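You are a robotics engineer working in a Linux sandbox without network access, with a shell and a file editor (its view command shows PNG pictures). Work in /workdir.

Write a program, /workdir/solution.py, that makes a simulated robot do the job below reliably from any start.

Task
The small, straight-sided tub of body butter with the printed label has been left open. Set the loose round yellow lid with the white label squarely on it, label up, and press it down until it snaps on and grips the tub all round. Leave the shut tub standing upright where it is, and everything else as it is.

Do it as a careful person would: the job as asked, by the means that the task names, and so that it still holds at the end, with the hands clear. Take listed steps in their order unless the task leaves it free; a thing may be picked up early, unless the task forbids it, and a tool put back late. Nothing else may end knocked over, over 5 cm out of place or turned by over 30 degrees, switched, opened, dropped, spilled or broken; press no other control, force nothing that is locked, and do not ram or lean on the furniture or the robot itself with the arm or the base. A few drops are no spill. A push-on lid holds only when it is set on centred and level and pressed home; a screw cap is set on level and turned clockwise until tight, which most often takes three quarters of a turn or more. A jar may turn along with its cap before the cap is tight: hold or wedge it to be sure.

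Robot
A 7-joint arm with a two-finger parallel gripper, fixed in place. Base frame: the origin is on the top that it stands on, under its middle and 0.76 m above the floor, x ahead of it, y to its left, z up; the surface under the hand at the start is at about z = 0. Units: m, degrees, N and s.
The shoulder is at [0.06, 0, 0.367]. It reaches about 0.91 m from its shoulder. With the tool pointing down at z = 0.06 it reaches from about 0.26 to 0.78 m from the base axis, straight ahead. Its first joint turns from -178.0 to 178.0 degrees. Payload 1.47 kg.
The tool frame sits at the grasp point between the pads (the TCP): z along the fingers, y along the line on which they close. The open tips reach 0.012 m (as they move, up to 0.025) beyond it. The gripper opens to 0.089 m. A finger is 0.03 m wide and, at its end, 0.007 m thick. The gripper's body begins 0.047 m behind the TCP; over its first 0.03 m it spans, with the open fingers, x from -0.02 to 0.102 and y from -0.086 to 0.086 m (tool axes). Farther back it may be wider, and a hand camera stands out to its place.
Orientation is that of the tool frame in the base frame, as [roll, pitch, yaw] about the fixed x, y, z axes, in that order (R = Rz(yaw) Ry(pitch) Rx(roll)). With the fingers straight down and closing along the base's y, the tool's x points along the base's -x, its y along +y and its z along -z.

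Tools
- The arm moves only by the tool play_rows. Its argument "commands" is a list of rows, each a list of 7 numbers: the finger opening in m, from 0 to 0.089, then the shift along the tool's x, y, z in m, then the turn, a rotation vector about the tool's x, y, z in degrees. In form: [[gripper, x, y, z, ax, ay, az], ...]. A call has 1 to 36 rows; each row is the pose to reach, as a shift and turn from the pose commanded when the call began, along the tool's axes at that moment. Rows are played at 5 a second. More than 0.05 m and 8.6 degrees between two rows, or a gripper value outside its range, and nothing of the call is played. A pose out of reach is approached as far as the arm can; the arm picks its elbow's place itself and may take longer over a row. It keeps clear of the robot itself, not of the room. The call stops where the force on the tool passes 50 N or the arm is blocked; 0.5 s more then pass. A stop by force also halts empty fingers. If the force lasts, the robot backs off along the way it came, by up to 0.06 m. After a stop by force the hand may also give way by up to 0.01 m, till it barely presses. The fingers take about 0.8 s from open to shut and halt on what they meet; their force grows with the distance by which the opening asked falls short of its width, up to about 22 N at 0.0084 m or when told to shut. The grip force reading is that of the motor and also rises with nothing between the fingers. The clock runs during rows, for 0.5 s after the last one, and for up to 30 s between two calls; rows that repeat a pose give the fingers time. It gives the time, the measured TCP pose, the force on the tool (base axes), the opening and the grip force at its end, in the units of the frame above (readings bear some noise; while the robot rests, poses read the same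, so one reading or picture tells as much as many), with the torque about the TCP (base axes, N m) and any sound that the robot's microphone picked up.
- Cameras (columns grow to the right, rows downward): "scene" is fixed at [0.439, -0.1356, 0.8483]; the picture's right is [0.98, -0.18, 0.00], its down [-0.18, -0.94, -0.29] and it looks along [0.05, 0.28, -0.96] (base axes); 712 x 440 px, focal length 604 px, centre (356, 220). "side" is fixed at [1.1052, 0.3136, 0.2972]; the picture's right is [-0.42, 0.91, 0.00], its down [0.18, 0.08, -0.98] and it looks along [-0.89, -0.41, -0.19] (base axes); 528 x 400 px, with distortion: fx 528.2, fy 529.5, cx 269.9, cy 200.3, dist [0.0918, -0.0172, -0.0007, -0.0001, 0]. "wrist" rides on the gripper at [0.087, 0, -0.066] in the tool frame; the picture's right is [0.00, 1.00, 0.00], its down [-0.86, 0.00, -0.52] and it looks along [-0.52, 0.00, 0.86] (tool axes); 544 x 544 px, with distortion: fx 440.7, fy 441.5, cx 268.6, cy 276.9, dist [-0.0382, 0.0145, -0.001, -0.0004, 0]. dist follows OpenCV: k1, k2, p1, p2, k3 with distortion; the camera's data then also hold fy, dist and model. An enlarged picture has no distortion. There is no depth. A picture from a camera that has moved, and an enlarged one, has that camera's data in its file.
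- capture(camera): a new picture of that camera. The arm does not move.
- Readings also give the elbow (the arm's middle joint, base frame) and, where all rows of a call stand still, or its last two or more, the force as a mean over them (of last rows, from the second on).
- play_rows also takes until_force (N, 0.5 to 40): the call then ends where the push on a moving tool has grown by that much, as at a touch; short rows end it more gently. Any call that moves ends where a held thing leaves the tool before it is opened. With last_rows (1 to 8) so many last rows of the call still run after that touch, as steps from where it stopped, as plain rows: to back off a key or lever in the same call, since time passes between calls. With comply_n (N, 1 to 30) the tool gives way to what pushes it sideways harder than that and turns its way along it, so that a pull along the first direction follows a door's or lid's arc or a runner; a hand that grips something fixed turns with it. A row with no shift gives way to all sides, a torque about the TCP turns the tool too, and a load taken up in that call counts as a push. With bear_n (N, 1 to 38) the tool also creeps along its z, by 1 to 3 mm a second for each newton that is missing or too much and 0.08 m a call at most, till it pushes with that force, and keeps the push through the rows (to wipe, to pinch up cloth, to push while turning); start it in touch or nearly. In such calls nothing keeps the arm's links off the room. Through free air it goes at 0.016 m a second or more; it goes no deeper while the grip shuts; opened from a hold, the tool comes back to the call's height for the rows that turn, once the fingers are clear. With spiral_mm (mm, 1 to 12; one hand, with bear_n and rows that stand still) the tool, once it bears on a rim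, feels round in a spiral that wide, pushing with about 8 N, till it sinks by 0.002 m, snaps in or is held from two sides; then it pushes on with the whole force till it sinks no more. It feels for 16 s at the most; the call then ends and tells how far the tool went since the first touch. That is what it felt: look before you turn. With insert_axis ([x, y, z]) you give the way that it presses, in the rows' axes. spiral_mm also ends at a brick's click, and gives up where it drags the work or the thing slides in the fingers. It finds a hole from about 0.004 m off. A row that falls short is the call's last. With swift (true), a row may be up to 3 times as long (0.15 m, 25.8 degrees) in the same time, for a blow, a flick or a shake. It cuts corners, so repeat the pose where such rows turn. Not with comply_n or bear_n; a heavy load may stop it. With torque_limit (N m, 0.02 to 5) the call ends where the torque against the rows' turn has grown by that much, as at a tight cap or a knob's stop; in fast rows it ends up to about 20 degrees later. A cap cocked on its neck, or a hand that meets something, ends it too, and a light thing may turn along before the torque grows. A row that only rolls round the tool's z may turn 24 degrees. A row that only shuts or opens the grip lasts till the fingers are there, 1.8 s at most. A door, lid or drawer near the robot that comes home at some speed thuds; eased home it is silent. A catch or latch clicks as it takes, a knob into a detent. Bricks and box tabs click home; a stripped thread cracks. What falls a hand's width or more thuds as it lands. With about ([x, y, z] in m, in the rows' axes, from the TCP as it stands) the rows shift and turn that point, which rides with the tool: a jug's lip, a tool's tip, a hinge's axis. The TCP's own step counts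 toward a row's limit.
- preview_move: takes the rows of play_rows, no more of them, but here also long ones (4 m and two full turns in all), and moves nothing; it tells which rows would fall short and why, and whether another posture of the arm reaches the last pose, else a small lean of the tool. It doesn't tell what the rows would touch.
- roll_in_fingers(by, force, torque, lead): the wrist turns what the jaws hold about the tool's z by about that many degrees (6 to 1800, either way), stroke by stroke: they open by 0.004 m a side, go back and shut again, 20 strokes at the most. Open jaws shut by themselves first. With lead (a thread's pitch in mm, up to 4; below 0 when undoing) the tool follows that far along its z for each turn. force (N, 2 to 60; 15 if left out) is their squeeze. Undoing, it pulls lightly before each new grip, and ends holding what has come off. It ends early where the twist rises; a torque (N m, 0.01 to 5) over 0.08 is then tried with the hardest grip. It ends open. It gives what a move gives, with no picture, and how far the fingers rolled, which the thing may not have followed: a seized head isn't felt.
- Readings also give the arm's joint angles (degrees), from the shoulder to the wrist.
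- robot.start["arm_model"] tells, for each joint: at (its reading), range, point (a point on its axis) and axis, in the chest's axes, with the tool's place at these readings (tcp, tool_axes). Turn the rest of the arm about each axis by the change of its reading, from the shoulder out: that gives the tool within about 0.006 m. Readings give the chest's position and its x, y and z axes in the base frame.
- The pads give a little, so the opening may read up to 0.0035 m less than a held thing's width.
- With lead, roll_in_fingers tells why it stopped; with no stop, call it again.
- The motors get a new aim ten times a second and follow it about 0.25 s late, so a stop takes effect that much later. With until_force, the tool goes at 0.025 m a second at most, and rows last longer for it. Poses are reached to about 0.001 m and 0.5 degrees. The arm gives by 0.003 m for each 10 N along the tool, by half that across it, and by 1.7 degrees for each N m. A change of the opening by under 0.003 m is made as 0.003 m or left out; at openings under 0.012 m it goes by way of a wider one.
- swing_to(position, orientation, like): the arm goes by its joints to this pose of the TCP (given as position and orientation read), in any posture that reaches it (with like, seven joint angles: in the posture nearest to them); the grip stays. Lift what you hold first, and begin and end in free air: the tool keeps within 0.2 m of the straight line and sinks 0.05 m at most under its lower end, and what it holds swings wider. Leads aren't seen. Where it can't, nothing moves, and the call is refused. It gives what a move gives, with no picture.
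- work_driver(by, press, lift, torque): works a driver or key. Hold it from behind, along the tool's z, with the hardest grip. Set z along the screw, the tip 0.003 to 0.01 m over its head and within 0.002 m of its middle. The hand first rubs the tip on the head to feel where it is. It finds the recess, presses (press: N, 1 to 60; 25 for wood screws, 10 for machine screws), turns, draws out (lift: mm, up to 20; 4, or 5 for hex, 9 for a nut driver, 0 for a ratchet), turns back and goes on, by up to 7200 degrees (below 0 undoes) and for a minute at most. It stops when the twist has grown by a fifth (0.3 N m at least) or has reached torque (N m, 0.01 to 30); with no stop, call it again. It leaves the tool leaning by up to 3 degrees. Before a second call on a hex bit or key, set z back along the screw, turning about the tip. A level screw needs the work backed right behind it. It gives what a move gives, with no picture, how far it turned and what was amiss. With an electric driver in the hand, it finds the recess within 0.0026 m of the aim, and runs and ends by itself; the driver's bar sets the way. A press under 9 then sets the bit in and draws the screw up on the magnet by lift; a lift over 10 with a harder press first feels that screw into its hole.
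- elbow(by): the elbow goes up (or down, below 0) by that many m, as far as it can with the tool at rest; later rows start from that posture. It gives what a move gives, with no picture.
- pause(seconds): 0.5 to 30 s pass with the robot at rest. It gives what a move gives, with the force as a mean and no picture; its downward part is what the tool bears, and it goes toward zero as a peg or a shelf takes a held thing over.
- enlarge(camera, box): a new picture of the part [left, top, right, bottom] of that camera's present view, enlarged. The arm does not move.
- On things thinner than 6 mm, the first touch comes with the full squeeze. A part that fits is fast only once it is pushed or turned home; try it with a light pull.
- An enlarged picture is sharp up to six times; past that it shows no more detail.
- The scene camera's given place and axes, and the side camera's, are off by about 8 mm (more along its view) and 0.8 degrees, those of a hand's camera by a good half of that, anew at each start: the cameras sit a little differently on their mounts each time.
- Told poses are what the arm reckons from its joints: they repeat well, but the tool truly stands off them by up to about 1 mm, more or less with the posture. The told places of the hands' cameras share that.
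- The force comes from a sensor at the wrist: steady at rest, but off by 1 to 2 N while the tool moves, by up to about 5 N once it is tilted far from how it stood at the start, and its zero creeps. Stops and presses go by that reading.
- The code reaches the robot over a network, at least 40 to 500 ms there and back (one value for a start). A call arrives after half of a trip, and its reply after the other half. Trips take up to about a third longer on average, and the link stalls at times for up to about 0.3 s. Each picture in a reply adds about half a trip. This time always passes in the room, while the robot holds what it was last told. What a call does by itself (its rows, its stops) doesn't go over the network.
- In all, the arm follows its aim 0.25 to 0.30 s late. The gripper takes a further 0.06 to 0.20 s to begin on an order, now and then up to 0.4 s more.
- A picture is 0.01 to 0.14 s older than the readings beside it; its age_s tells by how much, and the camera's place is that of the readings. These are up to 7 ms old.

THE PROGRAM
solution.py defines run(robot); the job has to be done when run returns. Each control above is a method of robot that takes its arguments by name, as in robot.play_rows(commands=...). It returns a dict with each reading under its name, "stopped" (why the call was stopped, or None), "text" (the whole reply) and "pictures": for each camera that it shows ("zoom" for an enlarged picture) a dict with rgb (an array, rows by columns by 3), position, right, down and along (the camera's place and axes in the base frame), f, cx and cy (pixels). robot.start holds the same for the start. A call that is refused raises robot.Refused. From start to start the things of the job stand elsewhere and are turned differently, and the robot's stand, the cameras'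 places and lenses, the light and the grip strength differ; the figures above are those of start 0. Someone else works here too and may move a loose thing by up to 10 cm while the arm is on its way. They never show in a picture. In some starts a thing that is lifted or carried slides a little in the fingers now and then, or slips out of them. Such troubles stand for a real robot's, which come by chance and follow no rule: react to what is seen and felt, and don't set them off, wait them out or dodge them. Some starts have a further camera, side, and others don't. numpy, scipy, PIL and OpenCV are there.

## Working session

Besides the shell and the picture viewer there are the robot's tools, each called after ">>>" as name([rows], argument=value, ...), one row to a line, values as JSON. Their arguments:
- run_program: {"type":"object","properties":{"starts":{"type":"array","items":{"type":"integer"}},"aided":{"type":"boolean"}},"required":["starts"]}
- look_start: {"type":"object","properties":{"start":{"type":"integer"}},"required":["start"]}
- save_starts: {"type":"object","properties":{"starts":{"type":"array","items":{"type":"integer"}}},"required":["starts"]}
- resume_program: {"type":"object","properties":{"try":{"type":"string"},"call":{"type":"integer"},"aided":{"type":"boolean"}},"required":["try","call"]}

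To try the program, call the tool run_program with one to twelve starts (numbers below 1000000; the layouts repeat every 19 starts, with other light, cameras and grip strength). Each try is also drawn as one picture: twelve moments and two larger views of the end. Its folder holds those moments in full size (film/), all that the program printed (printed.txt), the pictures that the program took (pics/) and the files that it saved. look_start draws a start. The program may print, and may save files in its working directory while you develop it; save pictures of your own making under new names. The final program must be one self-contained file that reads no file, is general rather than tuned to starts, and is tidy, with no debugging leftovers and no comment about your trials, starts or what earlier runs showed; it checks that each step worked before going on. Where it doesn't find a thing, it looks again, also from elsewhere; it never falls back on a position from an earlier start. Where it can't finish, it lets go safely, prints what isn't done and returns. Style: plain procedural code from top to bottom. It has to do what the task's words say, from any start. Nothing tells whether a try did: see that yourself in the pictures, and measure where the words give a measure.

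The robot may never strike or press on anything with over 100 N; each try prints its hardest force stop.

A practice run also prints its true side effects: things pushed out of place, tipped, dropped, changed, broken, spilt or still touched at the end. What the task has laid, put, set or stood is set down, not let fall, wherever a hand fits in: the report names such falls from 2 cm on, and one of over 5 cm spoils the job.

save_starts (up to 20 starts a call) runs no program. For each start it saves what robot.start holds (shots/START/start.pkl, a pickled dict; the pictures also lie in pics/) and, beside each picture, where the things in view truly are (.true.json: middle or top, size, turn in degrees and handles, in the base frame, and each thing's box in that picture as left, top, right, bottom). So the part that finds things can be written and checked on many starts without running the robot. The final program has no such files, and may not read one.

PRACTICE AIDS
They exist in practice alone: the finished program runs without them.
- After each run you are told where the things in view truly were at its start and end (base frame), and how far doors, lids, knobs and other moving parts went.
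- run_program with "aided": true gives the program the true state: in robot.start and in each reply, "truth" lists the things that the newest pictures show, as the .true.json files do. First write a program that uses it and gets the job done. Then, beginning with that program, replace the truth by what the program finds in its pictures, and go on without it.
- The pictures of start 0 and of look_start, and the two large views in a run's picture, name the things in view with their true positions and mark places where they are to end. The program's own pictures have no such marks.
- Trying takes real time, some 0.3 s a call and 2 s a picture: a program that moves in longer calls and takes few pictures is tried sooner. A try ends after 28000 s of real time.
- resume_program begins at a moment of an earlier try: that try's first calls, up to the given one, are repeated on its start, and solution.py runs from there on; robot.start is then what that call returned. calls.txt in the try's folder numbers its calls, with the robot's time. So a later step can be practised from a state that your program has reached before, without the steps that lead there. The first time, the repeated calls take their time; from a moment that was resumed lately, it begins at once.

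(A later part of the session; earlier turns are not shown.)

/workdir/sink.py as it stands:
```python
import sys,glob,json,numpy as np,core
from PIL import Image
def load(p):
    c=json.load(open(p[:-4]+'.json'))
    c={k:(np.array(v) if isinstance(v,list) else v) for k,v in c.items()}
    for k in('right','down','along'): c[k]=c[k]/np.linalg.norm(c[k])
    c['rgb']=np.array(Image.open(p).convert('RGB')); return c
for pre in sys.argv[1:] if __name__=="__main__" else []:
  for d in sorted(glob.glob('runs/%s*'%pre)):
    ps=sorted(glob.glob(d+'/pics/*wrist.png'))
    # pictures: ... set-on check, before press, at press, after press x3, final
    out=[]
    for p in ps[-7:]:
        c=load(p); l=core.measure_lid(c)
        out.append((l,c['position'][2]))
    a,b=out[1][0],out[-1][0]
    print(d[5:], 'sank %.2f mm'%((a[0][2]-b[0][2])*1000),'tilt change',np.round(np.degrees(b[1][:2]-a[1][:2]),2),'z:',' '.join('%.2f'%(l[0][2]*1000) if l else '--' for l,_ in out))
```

>>> run_program(starts=[7010,7011,7012,7013,7014,7015,7016,7017,7018,7019])

```text
start 7010: the program ran to its end; ended at 110 s after 63 calls; force stops 0; side effects: none; picture: runs/066_start7010/film.png
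truly, at the start (base frame, m): body butter middle [0.309, 0.104, 0.025], turned 1.0 degrees; green highlighter cap middle [0.247, 0.29, 0.007], turned -178.0 degrees; highlighter middle [0.248, 0.244, 0.008], turned -178.0 degrees; pink highlighter cap middle [0.277, 0.296, 0.007], turned 177.0 degrees; highlighter middle [0.274, 0.25, 0.008], turned 177.0 degrees; highlighter middle [0.3, 0.256, 0.008], turned 172.0 degrees; yellow highlighter cap middle [0.307, 0.301, 0.007], turned 172.0 degrees; white earphone case lid middle [0.325, 0.4, 0.021], turned to -0.0 degrees (shut 0.0, open 115.0); sponge middle [0.13, 0.17, 0.013]; small white dish middle [0.1, 0.33, 0.015], turned 0.0 degrees; white earphone case middle [0.325, 0.4, 0.007], turned 25.0 degrees; cream pot lid middle [0.243, 0.538, 0.075], turned 0.0 degrees; yellow duck figure middle [0.317, 0.488, 0.028], turned 30.0 degrees; lilac pill case lid middle [0.322, 0.548, 0.062], turned to -0.0 degrees (shut 0.0, open 115.0); cream-collared pot middle [0.243, 0.538, 0.038], turned 0.0 degrees; lilac pill case middle [0.322, 0.548, 0.049], turned 6.0 degrees
truly, at the end (base frame, m): body butter middle [0.307, 0.103, 0.025], turned 2.0 degrees; lid middle [0.307, 0.103, 0.048], turned 11.0 degrees; highlighter middle [0.3, 0.256, 0.008], turned 172.0 degrees; highlighter middle [0.274, 0.25, 0.008], turned 177.0 degrees; highlighter middle [0.248, 0.244, 0.008], turned -178.0 degrees; yellow highlighter cap middle [0.307, 0.301, 0.007], turned 172.0 degrees; pink highlighter cap middle [0.277, 0.296, 0.007], turned 177.0 degrees; green highlighter cap middle [0.247, 0.29, 0.007], turned -178.0 degrees; sponge middle [0.13, 0.17, 0.013]; white earphone case lid middle [0.325, 0.4, 0.021], turned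 to -0.0 degrees (shut 0.0, open 115.0); white earphone case middle [0.325, 0.4, 0.007], turned 25.0 degrees; small white dish middle [0.1, 0.33, 0.015], turned 0.0 degrees; yellow duck figure middle [0.317, 0.488, 0.028], turned 30.0 degrees; glue bottle middle [0.243, 0.538, 0.125], turned 20.0 degrees; lilac pill case lid middle [0.322, 0.548, 0.062], turned to -0.0 degrees (shut 0.0, open 115.0); cream pot lid middle [0.243, 0.538, 0.075], turned 0.0 degrees
truly, parts that move: white earphone case lid turns from 0 (shut) to 115 (open) degrees: -0 at the start, -0 to -0 on the way, -0 at the end; lilac pill case lid turns from 0 (shut) to 115 (open) degrees: -0 at the start, -0 to -0 on the way, -0 at the end
At a light pull the lid bears 1.6 N.
Done: the lid is snapped onto the tub.

start 7011: the program ran to its end; ended at 109 s after 63 calls; force stops 0; side effects: none; picture: runs/066_start7011/film.png
truly, at the start (base frame, m): body butter middle [0.632, 0.113, 0.025], turned -90.0 degrees; glue bottle cap middle [0.243, 0.488, 0.164], turned 20.0 degrees; glue bottle middle [0.243, 0.488, 0.125], turned 20.0 degrees; white earphone case lid middle [0.325, 0.35, 0.021], turned to -0.0 degrees (shut 0.0, open 115.0); cream pot lid middle [0.243, 0.488, 0.075], turned 0.0 degrees; pink highlighter cap middle [0.277, 0.246, 0.007], turned 177.0 degrees; green highlighter cap middle [0.247, 0.24, 0.007], turned -178.0 degrees; black felt pen cap middle [0.131, 0.49, 0.114], turned 0.0 degrees; white earphone case middle [0.325, 0.35, 0.007], turned 25.0 degrees; yellow highlighter cap middle [0.307, 0.251, 0.007], turned 172.0 degrees; red felt pen cap middle [0.131, 0.501, 0.114], turned 0.0 degrees; yellow duck figure middle [0.317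, 0.438, 0.028], turned 30.0 degrees; lilac pill case lid middle [0.322, 0.498, 0.062], turned to -0.0 degrees (shut 0.0, open 115.0); green felt pen cap middle [0.131, 0.512, 0.114], turned 0.0 degrees; cream-collared pot middle [0.243, 0.488, 0.038], turned 0.0 degrees; highlighter middle [0.3, 0.206, 0.008], turned 172.0 degrees
truly, at the end (base frame, m): body butter middle [0.633, 0.113, 0.025], turned -90.0 degrees; lid middle [0.633, 0.113, 0.048], turned 15.0 degrees; crusted cream lip oil cap middle [0.765, 0.259, 0.008], turned 171.0 degrees; highlighter middle [0.3, 0.206, 0.008], turned 172.0 degrees; yellow highlighter cap middle [0.307, 0.251, 0.007], turned 172.0 degrees; highlighter middle [0.274, 0.2, 0.008], turned 177.0 degrees; pink highlighter cap middle [0.277, 0.246, 0.007], turned 177.0 degrees; white earphone case lid middle [0.325, 0.35, 0.021], turned to -0.0 degrees (shut 0.0, open 115.0); white earphone case middle [0.325, 0.35, 0.007], turned 25.0 degrees; highlighter middle [0.248, 0.194, 0.008], turned -178.0 degrees; green highlighter cap middle [0.247, 0.24, 0.007], turned -178.0 degrees
truly, parts that move: white earphone case lid turns from 0 (shut) to 115 (open) degrees: -0 at the start, -0 to -0 on the way, -0 at the end; lilac pill case lid turns from 0 (shut) to 115 (open) degrees: -0 at the start, -0 to -0 on the way, -0 at the end; pink keepsake box lid turns from 0 (shut) to 115 (open) degrees: -0 at the start, -0 to -0 on the way, -0 at the end
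At a light pull the lid bears 1.8 N.
Done: the lid is snapped onto the tub.

start 7012: the program ran to its end; ended at 103 s after 63 calls; force stops 0; side effects: none; picture: runs/066_start7012/film.png
truly, at the start (base frame, m): body butter middle [0.613, 0.069, 0.025], turned -148.0 degrees; lid middle [0.55, -0.03, 0.005], turned 0.0 degrees; highlighter middle [0.3, 0.206, 0.008], turned 172.0 degrees; highlighter middle [0.274, 0.2, 0.008], turned 177.0 degrees; highlighter middle [0.248, 0.194, 0.008], turned -178.0 degrees
truly, at the end (base frame, m): body butter middle [0.612, 0.069, 0.025], turned -148.0 degrees; lid middle [0.612, 0.069, 0.048], turned -4.0 degrees; crusted cream lip oil cap middle [0.765, 0.259, 0.008], turned 171.0 degrees; crusted white lip tint cap middle [0.784, 0.261, 0.006], turned 172.0 degrees; long red black-cap lip gloss cap middle [0.808, 0.265, 0.008], turned 173.0 degrees; pink-cap lip gloss cap middle [0.84, 0.234, 0.007], turned 176.0 degrees; short pink black-cap lip gloss cap middle [0.822, 0.248, 0.008], turned 173.0 degrees; crusted cream lip oil middle [0.769, 0.283, 0.008], turned 171.0 degrees; crusted white lip tint middle [0.788, 0.287, 0.006], turned 172.0 degrees; frosted-cap lip tint cap middle [0.858, 0.253, 0.009], turned 176.0 degrees; short pink black-cap lip gloss middle [0.825, 0.272, 0.008], turned 173.0 degrees; long red black-cap lip gloss middle [0.811, 0.29, 0.008], turned 173.0 degrees; pink-cap lip gloss middle [0.842, 0.262, 0.007], turned 176.0 degrees; black lipstick middle [0.915, 0.168, 0.01], turned -76.0 degrees; flower-cap lip gloss cap middle [0.927, 0.2, 0.007], turned 106.0 degrees; frosted-cap lip tint middle [0.86, 0.277, 0.009], turned 176.0 degrees
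At a light pull the lid bears 1.9 N.
Done: the lid is snapped onto the tub.

start 7013: the program ran to its end; ended at 107 s after 63 calls; force stops 0; side effects: none; picture: runs/066_start7013/film.png
truly, at the start (base frame, m): body butter middle [0.612, 0.077, 0.025], turned 112.0 degrees; yellow highlighter cap middle [0.307, 0.251, 0.007], turned 172.0 degrees; white earphone case lid middle [0.325, 0.35, 0.021], turned to -0.0 degrees (shut 0.0, open 115.0); highlighter middle [0.3, 0.206, 0.008], turned 172.0 degrees; pink highlighter cap middle [0.277, 0.246, 0.007], turned 177.0 degrees; highlighter middle [0.274, 0.2, 0.008], turned 177.0 degrees; white earphone case middle [0.325, 0.35, 0.007], turned 25.0 degrees; green highlighter cap middle [0.247, 0.24, 0.007], turned -178.0 degrees; highlighter middle [0.248, 0.194, 0.008], turned -178.0 degrees; glue bottle middle [0.243, 0.488, 0.125], turned 20.0 degrees; yellow duck figure middle [0.317, 0.438, 0.028], turned 30.0 degrees; lilac pill case lid middle [0.322, 0.498, 0.062], turned to -0.0 degrees (shut 0.0, open 115.0); cream pot lid middle [0.243, 0.488, 0.075], turned 0.0 degrees; lilac pill case middle [0.322, 0.498, 0.049], turned 6.0 degrees; pink keepsake box lid middle [0.327, 0.498, 0.038], turned to -0.0 degrees (shut 0.0, open 115.0); panda figure middle [0.413, 0.489, 0.039], turned 0.0 degrees
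truly, at the end (base frame, m): body butter middle [0.612, 0.078, 0.025], turned 112.0 degrees; lid middle [0.612, 0.078, 0.048], turned 11.0 degrees; crusted cream lip oil cap middle [0.765, 0.259, 0.008], turned 171.0 degrees; crusted white lip tint cap middle [0.784, 0.261, 0.006], turned 172.0 degrees; long red black-cap lip gloss cap middle [0.808, 0.265, 0.008], turned 173.0 degrees; short pink black-cap lip gloss cap middle [0.822, 0.248, 0.008], turned 173.0 degrees; pink-cap lip gloss cap middle [0.84, 0.234, 0.007], turned 176.0 degrees; crusted cream lip oil middle [0.769, 0.283, 0.008], turned 171.0 degrees; crusted white lip tint middle [0.788, 0.287, 0.006], turned 172.0 degrees; frosted-cap lip tint cap middle [0.858, 0.253, 0.009], turned 176.0 degrees; short pink black-cap lip gloss middle [0.825, 0.272, 0.008], turned 173.0 degrees; long red black-cap lip gloss middle [0.811, 0.29, 0.008], turned 173.0 degrees; pink-cap lip gloss middle [0.842, 0.262, 0.007], turned 176.0 degrees; black lipstick middle [0.915, 0.168, 0.01], turned -76.0 degrees; flower-cap lip gloss cap middle [0.927, 0.2, 0.007], turned 106.0 degrees; frosted-cap lip tint middle [0.86, 0.277, 0.009], turned 176.0 degrees
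truly, parts that move: white earphone case lid turns from 0 (shut) to 115 (open) degrees: -0 at the start, -0 to -0 on the way, -0 at the end; lilac pill case lid turns from 0 (shut) to 115 (open) degrees: -0 at the start, -0 to -0 on the way, -0 at the end; pink keepsake box lid turns from 0 (shut) to 115 (open) degrees: -0 at the start, -0 to -0 on the way, -0 at the end
At a light pull the lid bears 1.6 N.
Done: the lid is snapped onto the tub.

start 7014: the program ran to its end; ended at 136 s after 75 calls; force stops 0; side effects: none; picture: runs/066_start7014/film.png
truly, at the start (base frame, m): body butter middle [0.469, 0.278, 0.025], turned 43.0 degrees; highlighter middle [0.3, 0.256, 0.008], turned 172.0 degrees; highlighter middle [0.274, 0.25, 0.008], turned 177.0 degrees; pink highlighter cap middle [0.277, 0.296, 0.007], turned 177.0 degrees; yellow highlighter cap middle [0.307, 0.301, 0.007], turned 172.0 degrees; highlighter middle [0.248, 0.244, 0.008], turned -178.0 degrees; green highlighter cap middle [0.247, 0.29, 0.007], turned -178.0 degrees; white earphone case lid middle [0.325, 0.4, 0.021], turned to -0.0 degrees (shut 0.0, open 115.0); small white dish middle [0.177, 0.33, 0.015], turned 0.0 degrees; white earphone case middle [0.325, 0.4, 0.007], turned 25.0 degrees; glue bottle cap middle [0.243, 0.538, 0.164], turned 20.0 degrees; sponge middle [0.13, 0.17, 0.013]; glue bottle middle [0.243, 0.538, 0.125], turned 20.0 degrees; yellow duck figure middle [0.317, 0.488, 0.028], turned 30.0 degrees; cream pot lid middle [0.243, 0.538, 0.075], turned 0.0 degrees; lilac pill case lid middle [0.322, 0.548, 0.062], turned to -0.0 degrees (shut 0.0, open 115.0)
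truly, at the end (base frame, m): body butter middle [0.469, 0.278, 0.025], turned 44.0 degrees; lid middle [0.469, 0.278, 0.048], turned 1.0 degrees; yellow highlighter cap middle [0.307, 0.301, 0.007], turned 172.0 degrees; highlighter middle [0.3, 0.256, 0.008], turned 172.0 degrees; white earphone case lid middle [0.325, 0.4, 0.021], turned to -0.0 degrees (shut 0.0, open 115.0); white earphone case middle [0.325, 0.4, 0.007], turned 25.0 degrees; pink highlighter cap middle [0.277, 0.296, 0.007], turned 177.0 degrees; highlighter middle [0.274, 0.25, 0.008], turned 177.0 degrees; green highlighter cap middle [0.247, 0.29, 0.007], turned -178.0 degrees; highlighter middle [0.248, 0.244, 0.008], turned -178.0 degrees; yellow duck figure middle [0.317, 0.488, 0.028], turned 30.0 degrees; panda figure middle [0.413, 0.539, 0.039], turned 0.0 degrees; lilac pill case lid middle [0.322, 0.548, 0.062], turned to -0.0 degrees (shut 0.0, open 115.0); lilac pill case middle [0.322, 0.548, 0.049], turned 6.0 degrees; pink keepsake box lid middle [0.327, 0.548, 0.038], turned to -0.0 degrees (shut 0.0, open 115.0); small white dish middle [0.177, 0.33, 0.015], turned 0.0 degrees
truly, parts that move: white earphone case lid turns from 0 (shut) to 115 (open) degrees: -0 at the start, -0 to -0 on the way, -0 at the end; lilac pill case lid turns from 0 (shut) to 115 (open) degrees: -0 at the start, -0 to -0 on the way, -0 at the end; pink keepsake box lid turns from 0 (shut) to 115 (open) degrees: -0 at the start, -0 to -0 on the way, -0 at the end
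At a light pull the lid bears 1.8 N.
Done: the lid is snapped onto the tub.

start 7015: the program ran to its end; ended at 120 s after 63 calls; force stops 0; side effects: none; picture: runs/066_start7015/film.png
truly, at the start (base frame, m): body butter middle [0.428, 0.126, 0.025], turned 68.0 degrees; lid middle [0.55, 0.02, 0.005], turned 0.0 degrees
truly, at the end (base frame, m): body butter middle [0.427, 0.126, 0.025], turned 68.0 degrees; lid middle [0.427, 0.126, 0.048], turned 15.0 degrees; highlighter middle [0.3, 0.256, 0.008], turned 172.0 degrees; highlighter middle [0.274, 0.25, 0.008], turned 177.0 degrees; highlighter middle [0.248, 0.244, 0.008], turned -178.0 degrees; yellow highlighter cap middle [0.307, 0.301, 0.007], turned 172.0 degrees; pink highlighter cap middle [0.277, 0.296, 0.007], turned 177.0 degrees; green highlighter cap middle [0.247, 0.29, 0.007], turned -178.0 degrees; white earphone case lid middle [0.325, 0.4, 0.021], turned to -0.0 degrees (shut 0.0, open 115.0); white earphone case middle [0.325, 0.4, 0.007], turned 25.0 degrees; sponge middle [0.13, 0.17, 0.013]; yellow duck figure middle [0.317, 0.488, 0.028], turned 30.0 degrees; crusted cream lip oil cap middle [0.765, 0.309, 0.008], turned 171.0 degrees; crusted white lip tint cap middle [0.784, 0.311, 0.006], turned 172.0 degrees; crusted cream lip oil middle [0.769, 0.333, 0.008], turned 171.0 degrees; panda figure middle [0.413, 0.539, 0.039], turned 0.0 degrees
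truly, parts that move: white earphone case lid turns from 0 (shut) to 115 (open) degrees: -0 at the start, -0 to -0 on the way, -0 at the end
At a light pull the lid bears 1.3 N.
Done: the lid is snapped onto the tub.

start 7016: the program ran to its end; ended at 109 s after 63 calls; force stops 0; side effects: none; picture: runs/066_start7016/film.png
truly, at the start (base frame, m): body butter middle [0.569, 0.156, 0.025], turned -166.0 degrees; lid middle [0.5, 0.02, 0.005], turned 0.0 degrees; highlighter middle [0.25, 0.256, 0.008], turned 172.0 degrees; highlighter middle [0.224, 0.25, 0.008], turned 177.0 degrees
truly, at the end (base frame, m): body butter middle [0.569, 0.155, 0.025], turned -166.0 degrees; lid middle [0.569, 0.155, 0.048], turned 7.0 degrees; crusted cream lip oil cap middle [0.715, 0.309, 0.008], turned 171.0 degrees; crusted white lip tint cap middle [0.734, 0.311, 0.006], turned 172.0 degrees; long red black-cap lip gloss cap middle [0.758, 0.315, 0.008], turned 173.0 degrees; crusted cream lip oil middle [0.719, 0.333, 0.008], turned 171.0 degrees; short pink black-cap lip gloss cap middle [0.772, 0.298, 0.008], turned 173.0 degrees; pink-cap lip gloss cap middle [0.79, 0.284, 0.007], turned 176.0 degrees; crusted white lip tint middle [0.738, 0.337, 0.006], turned 172.0 degrees; frosted-cap lip tint cap middle [0.808, 0.303, 0.009], turned 176.0 degrees; short pink black-cap lip gloss middle [0.775, 0.322, 0.008], turned 173.0 degrees; long red black-cap lip gloss middle [0.761, 0.34, 0.008], turned 173.0 degrees; pink-cap lip gloss middle [0.792, 0.312, 0.007], turned 176.0 degrees; frosted-cap lip tint middle [0.81, 0.327, 0.009], turned 176.0 degrees; highlighter middle [0.25, 0.256, 0.008], turned 172.0 degrees; coral and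 pink lip tint middle [0.885, 0.27, 0.008], turned -71.0 degrees
At a light pull the lid bears 1.7 N.
Done: the lid is snapped onto the tub.

start 7017: the program ran to its end; ended at 130 s after 63 calls; force stops 0; side effects: none; picture: runs/066_start7017/film.png
truly, at the start (base frame, m): body butter middle [0.59, 0.264, 0.025], turned 145.0 degrees; lid middle [0.55, -0.03, 0.005], turned 0.0 degrees
truly, at the end (base frame, m): body butter middle [0.59, 0.265, 0.025], turned 145.0 degrees; lid middle [0.59, 0.265, 0.048], turned 36.0 degrees; crusted cream lip oil cap middle [0.765, 0.259, 0.008], turned 171.0 degrees; crusted cream lip oil middle [0.769, 0.283, 0.008], turned 171.0 degrees; crusted white lip tint cap middle [0.784, 0.261, 0.006], turned 172.0 degrees; crusted white lip tint middle [0.788, 0.287, 0.006], turned 172.0 degrees; long red black-cap lip gloss cap middle [0.808, 0.265, 0.008], turned 173.0 degrees; long red black-cap lip gloss middle [0.811, 0.29, 0.008], turned 173.0 degrees; short pink black-cap lip gloss cap middle [0.822, 0.248, 0.008], turned 173.0 degrees; short pink black-cap lip gloss middle [0.825, 0.272, 0.008], turned 173.0 degrees; pink-cap lip gloss middle [0.842, 0.262, 0.007], turned 176.0 degrees; pink-cap lip gloss cap middle [0.84, 0.234, 0.007], turned 176.0 degrees; frosted-cap lip tint cap middle [0.858, 0.253, 0.009], turned 176.0 degrees; white earphone case lid middle [0.325, 0.35, 0.021], turned to -0.0 degrees (shut 0.0, open 115.0); frosted-cap lip tint middle [0.86, 0.277, 0.009], turned 176.0 degrees; panda figure middle [0.413, 0.489, 0.039], turned 0.0 degrees
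truly, parts that move: white earphone case lid turns from 0 (shut) to 115 (open) degrees: -0 at the start, -0 to -0 on the way, -0 at the end
At a light pull the lid bears 1.7 N.
Done: the lid is snapped onto the tub.

start 7018: the program ran to its end; ended at 117 s after 65 calls; force stops 0; side effects: none; picture: runs/066_start7018/film.png
truly, at the start (base frame, m): body butter middle [0.291, 0.074, 0.025], turned -58.0 degrees; lid middle [0.233, 0.233, 0.005], turned 135.0 degrees
truly, at the end (base frame, m): body butter middle [0.288, 0.074, 0.025], turned -58.0 degrees; lid middle [0.288, 0.074, 0.048], turned 55.0 degrees; highlighter middle [0.243, -0.11, 0.008], turned -53.0 degrees; highlighter middle [0.266, -0.125, 0.008], turned -48.0 degrees; highlighter middle [0.288, -0.139, 0.008], turned -43.0 degrees; yellow highlighter cap middle [0.207, -0.137, 0.007], turned -53.0 degrees; pink highlighter cap middle [0.231, -0.155, 0.007], turned -48.0 degrees; green highlighter cap middle [0.257, -0.172, 0.007], turned -43.0 degrees; white earphone case lid middle [0.124, -0.194, 0.021], turned to -0.0 degrees (shut 0.0, open 115.0); white earphone case middle [0.124, -0.194, 0.007], turned 160.0 degrees
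truly, parts that move: white earphone case lid turns from 0 (shut) to 115 (open) degrees: -0 at the start, -0 to -0 on the way, -0 at the end
At a light pull the lid bears 1.8 N.
Done: the lid is snapped onto the tub.

start 7019: the program ran to its end; ended at 133 s after 63 calls; force stops 0; side effects: none; picture: runs/066_start7019/film.png
truly, at the start (base frame, m): body butter middle [0.457, 0.115, 0.025], turned 44.0 degrees; lid middle [0.5, 0.02, 0.005], turned 0.0 degrees
truly, at the end (base frame, m): body butter middle [0.456, 0.114, 0.025], turned 44.0 degrees; lid middle [0.456, 0.114, 0.048], turned 47.0 degrees; highlighter middle [0.25, 0.256, 0.008], turned 172.0 degrees; highlighter middle [0.224, 0.25, 0.008], turned 177.0 degrees; yellow highlighter cap middle [0.257, 0.301, 0.007], turned 172.0 degrees; highlighter middle [0.198, 0.244, 0.008], turned -178.0 degrees; pink highlighter cap middle [0.227, 0.296, 0.007], turned 177.0 degrees; crusted cream lip oil cap middle [0.715, 0.309, 0.008], turned 171.0 degrees; green highlighter cap middle [0.197, 0.29, 0.007], turned -178.0 degrees; crusted white lip tint cap middle [0.734, 0.311, 0.006], turned 172.0 degrees; white earphone case lid middle [0.275, 0.4, 0.021], turned to -0.0 degrees (shut 0.0, open 115.0); white earphone case middle [0.275, 0.4, 0.007], turned 25.0 degrees; crusted cream lip oil middle [0.719, 0.333, 0.008], turned 171.0 degrees; long red black-cap lip gloss cap middle [0.758, 0.315, 0.008], turned 173.0 degrees; short pink black-cap lip gloss cap middle [0.772, 0.298, 0.008], turned 173.0 degrees; pink-cap lip gloss cap middle [0.79, 0.284, 0.007], turned 176.0 degrees
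truly, parts that move: white earphone case lid turns from 0 (shut) to 115 (open) degrees: -0 at the start, -0 to -0 on the way, -0 at the end
At a light pull the lid bears 1.8 N.
Done: the lid is snapped onto the tub.
```

```bash
cd /workdir && python sink.py 066; cat seq.py
```

```text
066_start7010 sank 1.25 mm tilt change [ 0.02 -0.02] z: 51.62 51.73 -- 50.49 50.16 50.25 50.48
066_start7011 sank 1.40 mm tilt change [ 0.07 -0.01] z: 49.71 49.85 -- 48.80 48.75 48.70 48.44
066_start7012 sank 1.17 mm tilt change [0.04 0.03] z: 47.84 47.94 -- 46.63 46.69 46.78 46.77
066_start7013 sank 1.22 mm tilt change [0.07 0.02] z: 42.84 42.41 -- 41.45 41.61 41.58 41.19
066_start7014 sank 1.55 mm tilt change [-0.07  0.01] z: 41.32 41.66 -- 40.16 40.11 40.10 40.12
066_start7015 sank 1.22 mm tilt change [-0.07  0.03] z: 42.95 42.68 -- 41.53 41.50 41.57 41.46
066_start7016 sank 1.20 mm tilt change [-0.03 -0.07] z: 42.22 42.35 -- 41.26 41.24 41.09 41.15
066_start7017 sank 1.20 mm tilt change [0.09 0.06] z: 47.30 47.28 -- 45.88 45.81 46.04 46.08
066_start7018 sank 1.39 mm tilt change [ 0.04 -0.02] z: 39.59 39.77 -- 38.42 38.06 38.41 38.38
066_start7019 sank 1.44 mm tilt change [0.05 0.01] z: 42.51 42.30 -- 41.23 41.12 41.17 40.86
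import sys,glob,numpy as np,core
from sink import load
for d in sys.argv[2:]:
    print(d)
    for p in sorted(glob.glob('runs/'+d+'/pics/*wrist.png'))[6:]:
        c=load(p); l=core.measure_lid(c)
        print('  ',p[-13:-10],'cam z %.3f'%c['position'][2], (np.round(l[0],3).tolist(),round(core.tilt(l[1]))) if l else None)
```

>>> run_program(starts=[7020,7021,7022,7023,7024,7025,7026,7027,7028,7029])

```text
start 7020: the program ran to its end; ended at 127 s after 65 calls; force stops 0; side effects: none; picture: runs/067_start7020/film.png
truly, at the start (base frame, m): body butter middle [0.31, 0.071, 0.025], turned 98.0 degrees; lid middle [0.233, 0.233, 0.005], turned 135.0 degrees; highlighter middle [0.266, -0.125, 0.008], turned -48.0 degrees; highlighter middle [0.243, -0.11, 0.008], turned -53.0 degrees; highlighter middle [0.288, -0.139, 0.008], turned -43.0 degrees; sponge middle [0.424, -0.17, 0.013]; pink highlighter cap middle [0.231, -0.155, 0.007], turned -48.0 degrees; yellow highlighter cap middle [0.207, -0.137, 0.007], turned -53.0 degrees; green highlighter cap middle [0.257, -0.172, 0.007], turned -43.0 degrees
truly, at the end (base frame, m): body butter middle [0.308, 0.07, 0.025], turned 97.0 degrees; lid middle [0.308, 0.07, 0.048], turned 97.0 degrees; highlighter middle [0.243, -0.11, 0.008], turned -53.0 degrees; highlighter middle [0.266, -0.125, 0.008], turned -48.0 degrees; highlighter middle [0.288, -0.139, 0.008], turned -43.0 degrees; sponge middle [0.424, -0.17, 0.013]; yellow highlighter cap middle [0.207, -0.137, 0.007], turned -53.0 degrees; pink highlighter cap middle [0.231, -0.155, 0.007], turned -48.0 degrees; green highlighter cap middle [0.257, -0.172, 0.007], turned -43.0 degrees; white earphone case lid middle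 [0.124, -0.194, 0.021], turned to -0.0 degrees (shut 0.0, open 115.0); white earphone case middle [0.124, -0.194, 0.007], turned 160.0 degrees
truly, parts that move: white earphone case lid turns from 0 (shut) to 115 (open) degrees: -0 at the start, -0 to -0 on the way, -0 at the end
At a light pull the lid bears 1.9 N.
Done: the lid is snapped onto the tub.

start 7021: the program ran to its end; ended at 115 s after 63 calls; force stops 0; side effects: none; picture: runs/067_start7021/film.png
truly, at the start (base frame, m): body butter middle [0.451, 0.083, 0.025], turned 113.0 degrees; white earphone case lid middle [0.325, 0.4, 0.021], turned to -0.0 degrees (shut 0.0, open 115.0); yellow highlighter cap middle [0.307, 0.301, 0.007], turned 172.0 degrees; white earphone case middle [0.325, 0.4, 0.007], turned 25.0 degrees; pink highlighter cap middle [0.277, 0.296, 0.007], turned 177.0 degrees; highlighter middle [0.3, 0.256, 0.008], turned 172.0 degrees; highlighter middle [0.274, 0.25, 0.008], turned 177.0 degrees; green highlighter cap middle [0.247, 0.29, 0.007], turned -178.0 degrees; yellow duck figure middle [0.317, 0.488, 0.028], turned 30.0 degrees; highlighter middle [0.248, 0.244, 0.008], turned -178.0 degrees; pink keepsake box lid middle [0.327, 0.548, 0.038], turned to -0.0 degrees (shut 0.0, open 115.0); panda figure middle [0.413, 0.539, 0.039], turned 0.0 degrees; pink keepsake box middle [0.327, 0.548, 0.014], turned 0.0 degrees; small white dish middle [0.13, 0.418, 0.015], turned 0.0 degrees; sponge middle [0.13, 0.17, 0.013]; lid middle [0.55, 0.02, 0.005], turned 0.0 degrees
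truly, at the end (base frame, m): body butter middle [0.449, 0.082, 0.025], turned 112.0 degrees; lid middle [0.449, 0.082, 0.048], turned 10.0 degrees; highlighter middle [0.3, 0.256, 0.008], turned 172.0 degrees; highlighter middle [0.274, 0.25, 0.008], turned 177.0 degrees; highlighter middle [0.248, 0.244, 0.008], turned -178.0 degrees; yellow highlighter cap middle [0.307, 0.301, 0.007], turned 172.0 degrees; pink highlighter cap middle [0.277, 0.296, 0.007], turned 177.0 degrees; green highlighter cap middle [0.247, 0.29, 0.007], turned -178.0 degrees; sponge middle [0.13, 0.17, 0.013]; white earphone case lid middle [0.325, 0.4, 0.021], turned to -0.0 degrees (shut 0.0, open 115.0); white earphone case middle [0.325, 0.4, 0.007], turned 25.0 degrees; crusted cream lip oil cap middle [0.765, 0.309, 0.008], turned 171.0 degrees
truly, parts that move: white earphone case lid turns from 0 (shut) to 115 (open) degrees: -0 at the start, -0 to -0 on the way, -0 at the end; pink keepsake box lid turns from 0 (shut) to 115 (open) degrees: -0 at the start, -0 to -0 on the way, -0 at the end
At a light pull the lid bears 1.8 N.
Done: the lid is snapped onto the tub.

start 7022: the program ran to its end; ended at 108 s after 63 calls; force stops 0; side effects: none; picture: runs/067_start7022/film.png
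truly, at the start (base frame, m): body butter middle [0.384, 0.111, 0.025], turned -38.0 degrees; glue bottle cap middle [0.193, 0.538, 0.164], turned 20.0 degrees; glue bottle middle [0.193, 0.538, 0.125], turned 20.0 degrees; lilac pill case lid middle [0.272, 0.548, 0.062], turned to -0.0 degrees (shut 0.0, open 115.0); cream pot lid middle [0.193, 0.538, 0.075], turned 0.0 degrees; lilac pill case middle [0.272, 0.548, 0.049], turned 6.0 degrees; white earphone case lid middle [0.275, 0.4, 0.021], turned to -0.0 degrees (shut 0.0, open 115.0); pink keepsake box lid middle [0.277, 0.548, 0.038], turned to -0.0 degrees (shut 0.0, open 115.0); yellow duck figure middle [0.267, 0.488, 0.028], turned 30.0 degrees; white earphone case middle [0.275, 0.4, 0.007], turned 25.0 degrees; cream-collared pot middle [0.193, 0.538, 0.038], turned 0.0 degrees; panda figure middle [0.363, 0.539, 0.039], turned 0.0 degrees; pink keepsake box middle [0.277, 0.548, 0.014], turned 0.0 degrees; black felt pen cap middle [0.081, 0.54, 0.114], turned 0.0 degrees; red felt pen cap middle [0.081, 0.551, 0.114], turned 0.0 degrees; green felt pen cap middle [0.081, 0.562, 0.114], turned 0.0 degrees
truly, at the end (base frame, m): body butter middle [0.382, 0.11, 0.025], turned -37.0 degrees; lid middle [0.382, 0.11, 0.048], turned 16.0 degrees; highlighter middle [0.25, 0.256, 0.008], turned 172.0 degrees; highlighter middle [0.224, 0.25, 0.008], turned 177.0 degrees; highlighter middle [0.198, 0.244, 0.008], turned -178.0 degrees; yellow highlighter cap middle [0.257, 0.301, 0.007], turned 172.0 degrees; pink highlighter cap middle [0.227, 0.296, 0.007], turned 177.0 degrees; green highlighter cap middle [0.197, 0.29, 0.007], turned -178.0 degrees; white earphone case lid middle [0.275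, 0.4, 0.021], turned to -0.0 degrees (shut 0.0, open 115.0); sponge middle [0.08, 0.17, 0.013]; white earphone case middle [0.275, 0.4, 0.007], turned 25.0 degrees; yellow duck figure middle [0.267, 0.488, 0.028], turned 30.0 degrees
truly, parts that move: lilac pill case lid turns from 0 (shut) to 115 (open) degrees: -0 at the start, -0 to -0 on the way, -0 at the end; white earphone case lid turns from 0 (shut) to 115 (open) degrees: -0 at the start, -0 to -0 on the way, -0 at the end; pink keepsake box lid turns from 0 (shut) to 115 (open) degrees: -0 at the start, -0 to -0 on the way, -0 at the end
At a light pull the lid bears 1.8 N.
Done: the lid is snapped onto the tub.

start 7023: the program ran to its end; ended at 492 s after 241 calls; force stops 0; side effects: none; picture: runs/067_start7023/film.png
truly, at the start (base frame, m): body butter middle [0.638, 0.329, 0.025], turned 150.0 degrees; lid middle [0.6, 0.02, 0.005], turned 0.0 degrees; highlighter middle [0.35, 0.256, 0.008], turned 172.0 degrees; highlighter middle [0.324, 0.25, 0.008], turned 177.0 degrees; highlighter middle [0.298, 0.244, 0.008], turned -178.0 degrees; sponge middle [0.18, 0.17, 0.013]
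truly, at the end (base frame, m): body butter middle [0.638, 0.329, 0.025], turned 150.0 degrees; lid middle [0.602, 0.021, 0.005], turned 0.0 degrees; highlighter middle [0.35, 0.256, 0.008], turned 172.0 degrees; crusted cream lip oil cap middle [0.815, 0.309, 0.008], turned 171.0 degrees; highlighter middle [0.324, 0.25, 0.008], turned 177.0 degrees; crusted white lip tint cap middle [0.834, 0.311, 0.006], turned 172.0 degrees; highlighter middle [0.298, 0.244, 0.008], turned -178.0 degrees; pink-cap lip gloss cap middle [0.89, 0.284, 0.007], turned 176.0 degrees; long red black-cap lip gloss cap middle [0.858, 0.315, 0.008], turned 173.0 degrees; yellow highlighter cap middle [0.357, 0.301, 0.007], turned 172.0 degrees; short pink black-cap lip gloss cap middle [0.872, 0.298, 0.008], turned 173.0 degrees; crusted cream lip oil middle [0.819, 0.333, 0.008], turned 171.0 degrees; pink highlighter cap middle [0.327, 0.296, 0.007], turned 177.0 degrees; frosted-cap lip tint cap middle [0.908, 0.303, 0.009], turned 176.0 degrees; crusted white lip tint middle [0.838, 0.337, 0.006], turned 172.0 degrees; green highlighter cap middle [0.297, 0.29, 0.007], turned -178.0 degrees
truly, parts that move: white earphone case lid turns from 0 (shut) to 115 (open) degrees: -0 at the start, -0 to -0 on the way, -0 at the end
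Not done: the tub is not shut, because the lid would not go on and hold.

start 7024: the program ran to its end; ended at 128 s after 63 calls; force stops 0; side effects: none; picture: runs/067_start7024/film.png
truly, at the start (base frame, m): body butter middle [0.496, 0.262, 0.025], turned -177.0 degrees; lid middle [0.6, 0.02, 0.005], turned 0.0 degrees
truly, at the end (base frame, m): body butter middle [0.496, 0.261, 0.025], turned -177.0 degrees; lid middle [0.496, 0.261, 0.048], turned 29.0 degrees; yellow highlighter cap middle [0.357, 0.301, 0.007], turned 172.0 degrees; highlighter middle [0.35, 0.256, 0.008], turned 172.0 degrees; white earphone case lid middle [0.375, 0.4, 0.021], turned to -0.0 degrees (shut 0.0, open 115.0); pink highlighter cap middle [0.327, 0.296, 0.007], turned 177.0 degrees; highlighter middle [0.324, 0.25, 0.008], turned 177.0 degrees; white earphone case middle [0.375, 0.4, 0.007], turned 25.0 degrees; highlighter middle [0.298, 0.244, 0.008], turned -178.0 degrees; green highlighter cap middle [0.297, 0.29, 0.007], turned -178.0 degrees; yellow duck figure middle [0.367, 0.488, 0.028], turned 30.0 degrees; panda figure middle [0.463, 0.539, 0.039], turned 0.0 degrees; lilac pill case lid middle [0.372, 0.548, 0.062], turned to -0.0 degrees (shut 0.0, open 115.0); lilac pill case middle [0.372, 0.548, 0.049], turned 6.0 degrees; pink keepsake box lid middle [0.377, 0.548, 0.038], turned to -0.0 degrees (shut 0.0, open 115.0); glue bottle cap middle [0.293, 0.538, 0.164], turned 20.0 degrees
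truly, parts that move: white earphone case lid turns from 0 (shut) to 115 (open) degrees: -0 at the start, -0 to -0 on the way, -0 at the end; lilac pill case lid turns from 0 (shut) to 115 (open) degrees: -0 at the start, -0 to -0 on the way, -0 at the end; pink keepsake box lid turns from 0 (shut) to 115 (open) degrees: -0 at the start, -0 to -0 on the way, -0 at the end
At a light pull the lid bears 1.5 N.
Done: the lid is snapped onto the tub.

start 7025: the program ran to its end; ended at 131 s after 63 calls; force stops 0; side effects: none; picture: runs/067_start7025/film.png
truly, at the start (base frame, m): body butter middle [0.557, 0.335, 0.025], turned -28.0 degrees; lid middle [0.55, 0.02, 0.005], turned 0.0 degrees; highlighter middle [0.3, 0.256, 0.008], turned 172.0 degrees; highlighter middle [0.274, 0.25, 0.008], turned 177.0 degrees; yellow highlighter cap middle [0.307, 0.301, 0.007], turned 172.0 degrees; highlighter middle [0.248, 0.244, 0.008], turned -178.0 degrees; pink highlighter cap middle [0.277, 0.296, 0.007], turned 177.0 degrees; green highlighter cap middle [0.247, 0.29, 0.007], turned -178.0 degrees; white earphone case lid middle [0.325, 0.4, 0.021], turned to -0.0 degrees (shut 0.0, open 115.0); white earphone case middle [0.325, 0.4, 0.007], turned 25.0 degrees; sponge middle [0.13, 0.17, 0.013]
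truly, at the end (base frame, m): body butter middle [0.558, 0.334, 0.025], turned -27.0 degrees; lid middle [0.558, 0.334, 0.048], turned 31.0 degrees; white earphone case lid middle [0.325, 0.4, 0.021], turned to -0.0 degrees (shut 0.0, open 115.0); panda figure middle [0.413, 0.539, 0.039], turned 0.0 degrees; white earphone case middle [0.325, 0.4, 0.007], turned 25.0 degrees; yellow highlighter cap middle [0.307, 0.301, 0.007], turned 172.0 degrees; highlighter middle [0.3, 0.256, 0.008], turned 172.0 degrees; yellow duck figure middle [0.317, 0.488, 0.028], turned 30.0 degrees; pink highlighter cap middle [0.277, 0.296, 0.007], turned 177.0 degrees; lilac pill case lid middle [0.322, 0.548, 0.062], turned to -0.0 degrees (shut 0.0, open 115.0); pink keepsake box lid middle [0.327, 0.548, 0.038], turned to -0.0 degrees (shut 0.0, open 115.0); highlighter middle [0.274, 0.25, 0.008], turned 177.0 degrees; lilac pill case middle [0.322, 0.548, 0.049], turned 6.0 degrees; pink keepsake box middle [0.327, 0.548, 0.014], turned 0.0 degrees; green highlighter cap middle [0.247, 0.29, 0.007], turned -178.0 degrees; highlighter middle [0.248, 0.244, 0.008], turned -178.0 degrees
truly, parts that move: white earphone case lid turns from 0 (shut) to 115 (open) degrees: -0 at the start, -0 to -0 on the way, -0 at the end; lilac pill case lid turns from 0 (shut) to 115 (open) degrees: -0 at the start, -0 to -0 on the way, -0 at the end; pink keepsake box lid turns from 0 (shut) to 115 (open) degrees: -0 at the start, -0 to -0 on the way, -0 at the end
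At a light pull the lid bears 1.6 N.
Done: the lid is snapped onto the tub.

start 7026: the program ran to its end; ended at 109 s after 64 calls; force stops 0; side effects: none; picture: runs/067_start7026/film.png
truly, at the start (base frame, m): body butter middle [0.396, 0.042, 0.025], turned -122.0 degrees; sponge middle [0.424, -0.24, 0.013]; highlighter middle [0.288, -0.21, 0.008], turned -43.0 degrees; small white dish middle [0.343, -0.385, 0.015], turned 135.0 degrees; face cloth middle [0.603, -0.396, 0.003], its own corners [[0.777, -0.391, 0.007], [0.613, -0.23, 0.003], [0.445, -0.396, 0.004], [0.61, -0.558, 0.003]], 100% lying open; highlighter middle [0.266, -0.195, 0.008], turned -48.0 degrees; green highlighter cap middle [0.257, -0.243, 0.007], turned -43.0 degrees; highlighter middle [0.243, -0.181, 0.008], turned -53.0 degrees; pink highlighter cap middle [0.231, -0.226, 0.007], turned -48.0 degrees; yellow highlighter cap middle [0.207, -0.208, 0.007], turned -53.0 degrees; cotton bud box lid middle [0.41, -0.523, 0.018], turned 143.0 degrees; cotton bud box middle [0.41, -0.523, 0.009], turned 143.0 degrees; lid middle [0.262, -0.573, 0.128], turned 150.0 degrees; white earphone case lid middle [0.124, -0.265, 0.021], turned to -0.0 degrees (shut 0.0, open 115.0); top left drawer unit drawer middle [0.582, -0.318, -0.149], slid to -0.0 (shut 0.0, open 0.485)
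truly, at the end (base frame, m): body butter middle [0.394, 0.042, 0.025], turned -123.0 degrees; lid middle [0.394, 0.042, 0.048], turned 54.0 degrees; highlighter middle [0.243, -0.181, 0.008], turned -53.0 degrees; highlighter middle [0.266, -0.195, 0.008], turned -48.0 degrees; highlighter middle [0.288, -0.21, 0.008], turned -43.0 degrees; sponge middle [0.424, -0.24, 0.013]; yellow highlighter cap middle [0.207, -0.208, 0.007], turned -53.0 degrees; pink highlighter cap middle [0.231, -0.226, 0.007], turned -48.0 degrees; green highlighter cap middle [0.257, -0.243, 0.007], turned -43.0 degrees; white earphone case lid middle [0.124, -0.265, 0.021], turned to -0.0 degrees (shut 0.0, open 115.0); white earphone case middle [0.124, -0.265, 0.007], turned 160.0 degrees
truly, parts that move: white earphone case lid turns from 0 (shut) to 115 (open) degrees: -0 at the start, -0 to -0 on the way, -0 at the end; top left drawer unit drawer slides from 0 (shut) to 485 (open) mm: -0 at the start, -0 to -0 on the way, -0 at the end
At a light pull the lid bears 2.0 N.
Done: the lid is snapped onto the tub.

start 7027: the program ran to its end; ended at 120 s after 63 calls; force stops 0; side effects: none; picture: runs/067_start7027/film.png
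truly, at the start (base frame, m): body butter middle [0.674, 0.148, 0.025], turned -58.0 degrees; highlighter middle [0.35, 0.206, 0.008], turned 172.0 degrees; highlighter middle [0.324, 0.2, 0.008], turned 177.0 degrees; highlighter middle [0.298, 0.194, 0.008], turned -178.0 degrees; yellow highlighter cap middle [0.357, 0.251, 0.007], turned 172.0 degrees; pink highlighter cap middle [0.327, 0.246, 0.007], turned 177.0 degrees; green highlighter cap middle [0.297, 0.24, 0.007], turned -178.0 degrees; white earphone case lid middle [0.375, 0.35, 0.021], turned to -0.0 degrees (shut 0.0, open 115.0); sponge middle [0.18, 0.12, 0.013]; white earphone case middle [0.375, 0.35, 0.007], turned 25.0 degrees; lid middle [0.6, -0.03, 0.005], turned 0.0 degrees; glue bottle cap middle [0.293, 0.488, 0.164], turned 20.0 degrees; yellow duck figure middle [0.367, 0.438, 0.028], turned 30.0 degrees; glue bottle middle [0.293, 0.488, 0.125], turned 20.0 degrees; cream pot lid middle [0.293, 0.488, 0.075], turned 0.0 degrees; small white dish middle [0.18, 0.374, 0.015], turned 0.0 degrees
truly, at the end (base frame, m): body butter middle [0.674, 0.148, 0.025], turned -57.0 degrees; lid middle [0.674, 0.148, 0.048], turned 17.0 degrees; crusted cream lip oil cap middle [0.815, 0.259, 0.008], turned 171.0 degrees; crusted white lip tint cap middle [0.834, 0.261, 0.006], turned 172.0 degrees; crusted cream lip oil middle [0.819, 0.283, 0.008], turned 171.0 degrees; long red black-cap lip gloss cap middle [0.858, 0.265, 0.008], turned 173.0 degrees; short pink black-cap lip gloss cap middle [0.872, 0.248, 0.008], turned 173.0 degrees; crusted white lip tint middle [0.838, 0.287, 0.006], turned 172.0 degrees; long red black-cap lip gloss middle [0.861, 0.29, 0.008], turned 173.0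 degrees; short pink black-cap lip gloss middle [0.875, 0.272, 0.008], turned 173.0 degrees; highlighter middle [0.35, 0.206, 0.008], turned 172.0 degrees; yellow highlighter cap middle [0.357, 0.251, 0.007], turned 172.0 degrees; highlighter middle [0.324, 0.2, 0.008], turned 177.0 degrees; white earphone case lid middle [0.375, 0.35, 0.021], turned to -0.0 degrees (shut 0.0, open 115.0); pink highlighter cap middle [0.327, 0.246, 0.007], turned 177.0 degrees; white earphone case middle [0.375, 0.35, 0.007], turned 25.0 degrees
truly, parts that move: white earphone case lid turns from 0 (shut) to 115 (open) degrees: -0 at the start, -0 to -0 on the way, -0 at the end
At a light pull the lid bears 1.6 N.
Done: the lid is snapped onto the tub.

start 7028: the program ran to its end; ended at 106 s after 63 calls; force stops 0; side effects: none; picture: runs/067_start7028/film.png
truly, at the start (base frame, m): body butter middle [0.309, 0.096, 0.025], turned -98.0 degrees; white earphone case lid middle [0.325, 0.4, 0.021], turned to -0.0 degrees (shut 0.0, open 115.0); yellow highlighter cap middle [0.307, 0.301, 0.007], turned 172.0 degrees; glue bottle cap middle [0.243, 0.538, 0.164], turned 20.0 degrees; highlighter middle [0.3, 0.256, 0.008], turned 172.0 degrees; pink highlighter cap middle [0.277, 0.296, 0.007], turned 177.0 degrees; white earphone case middle [0.325, 0.4, 0.007], turned 25.0 degrees; highlighter middle [0.274, 0.25, 0.008], turned 177.0 degrees; green highlighter cap middle [0.247, 0.29, 0.007], turned -178.0 degrees; highlighter middle [0.248, 0.244, 0.008], turned -178.0 degrees; glue bottle middle [0.243, 0.538, 0.125], turned 20.0 degrees; yellow duck figure middle [0.317, 0.488, 0.028], turned 30.0 degrees; lilac pill case lid middle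 [0.322, 0.548, 0.062], turned to -0.0 degrees (shut 0.0, open 115.0); cream pot lid middle [0.243, 0.538, 0.075], turned 0.0 degrees; lilac pill case middle [0.322, 0.548, 0.049], turned 6.0 degrees; pink keepsake box lid middle [0.327, 0.548, 0.038], turned to -0.0 degrees (shut 0.0, open 115.0)
truly, at the end (base frame, m): body butter middle [0.308, 0.096, 0.025], turned -98.0 degrees; lid middle [0.308, 0.096, 0.048], turned 18.0 degrees; highlighter middle [0.3, 0.256, 0.008], turned 172.0 degrees; highlighter middle [0.274, 0.25, 0.008], turned 177.0 degrees; highlighter middle [0.248, 0.244, 0.008], turned -178.0 degrees; yellow highlighter cap middle [0.307, 0.301, 0.007], turned 172.0 degrees; pink highlighter cap middle [0.277, 0.296, 0.007], turned 177.0 degrees; green highlighter cap middle [0.247, 0.29, 0.007], turned -178.0 degrees; sponge middle [0.13, 0.17, 0.013]; white earphone case lid middle [0.325, 0.4, 0.021], turned to -0.0 degrees (shut 0.0, open 115.0); white earphone case middle [0.325, 0.4, 0.007], turned 25.0 degrees; small white dish middle [0.13, 0.297, 0.015], turned 0.0 degrees; yellow duck figure middle [0.317, 0.488, 0.028], turned 30.0 degrees; glue bottle cap middle [0.243, 0.538, 0.164], turned 20.0 degrees; glue bottle middle [0.243, 0.538, 0.125], turned 20.0 degrees; lilac pill case lid middle [0.322, 0.548, 0.062], turned to -0.0 degrees (shut 0.0, open 115.0)
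truly, parts that move: white earphone case lid turns from 0 (shut) to 115 (open) degrees: -0 at the start, -0 to -0 on the way, -0 at the end; lilac pill case lid turns from 0 (shut) to 115 (open) degrees: -0 at the start, -0 to -0 on the way, -0 at the end; pink keepsake box lid turns from 0 (shut) to 115 (open) degrees: -0 at the start, -0 to -0 on the way, -0 at the end
At a light pull the lid bears 1.8 N.
Done: the lid is snapped onto the tub.

start 7029: the program ran to its end; ended at 114 s after 63 calls; force stops 0; side effects: none; picture: runs/067_start7029/film.png
truly, at the start (base frame, m): body butter middle [0.309, 0.104, 0.025], turned 1.0 degrees; lid middle [0.55, 0.02, 0.005], turned 0.0 degrees
truly, at the end (base frame, m): body butter middle [0.307, 0.103, 0.025], turned 1.0 degrees; lid middle [0.307, 0.103, 0.048], turned 20.0 degrees; highlighter middle [0.3, 0.256, 0.008], turned 172.0 degrees; highlighter middle [0.274, 0.25, 0.008], turned 177.0 degrees; highlighter middle [0.248, 0.244, 0.008], turned -178.0 degrees; yellow highlighter cap middle [0.307, 0.301, 0.007], turned 172.0 degrees; pink highlighter cap middle [0.277, 0.296, 0.007], turned 177.0 degrees; green highlighter cap middle [0.247, 0.29, 0.007], turned -178.0 degrees; sponge middle [0.13, 0.17, 0.013]; white earphone case lid middle [0.325, 0.4, 0.021], turned to -0.0 degrees (shut 0.0, open 115.0); white earphone case middle [0.325, 0.4, 0.007], turned 25.0 degrees; small white dish middle [0.1, 0.33, 0.015], turned 0.0 degrees; yellow duck figure middle [0.317, 0.488, 0.028], turned 30.0 degrees; lilac pill case lid middle [0.322, 0.548, 0.062], turned to -0.0 degrees (shut 0.0, open 115.0); cream pot lid middle [0.243, 0.538, 0.075], turned 0.0 degrees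; lilac pill case middle [0.322, 0.548, 0.049], turned 6.0 degrees
truly, parts that move: white earphone case lid turns from 0 (shut) to 115 (open) degrees: -0 at the start, -0 to -0 on the way, -0 at the end; lilac pill case lid turns from 0 (shut) to 115 (open) degrees: -0 at the start, -0 to -0 on the way, -0 at the end
At a light pull the lid bears 1.7 N.
Done: the lid is snapped onto the tub.
```

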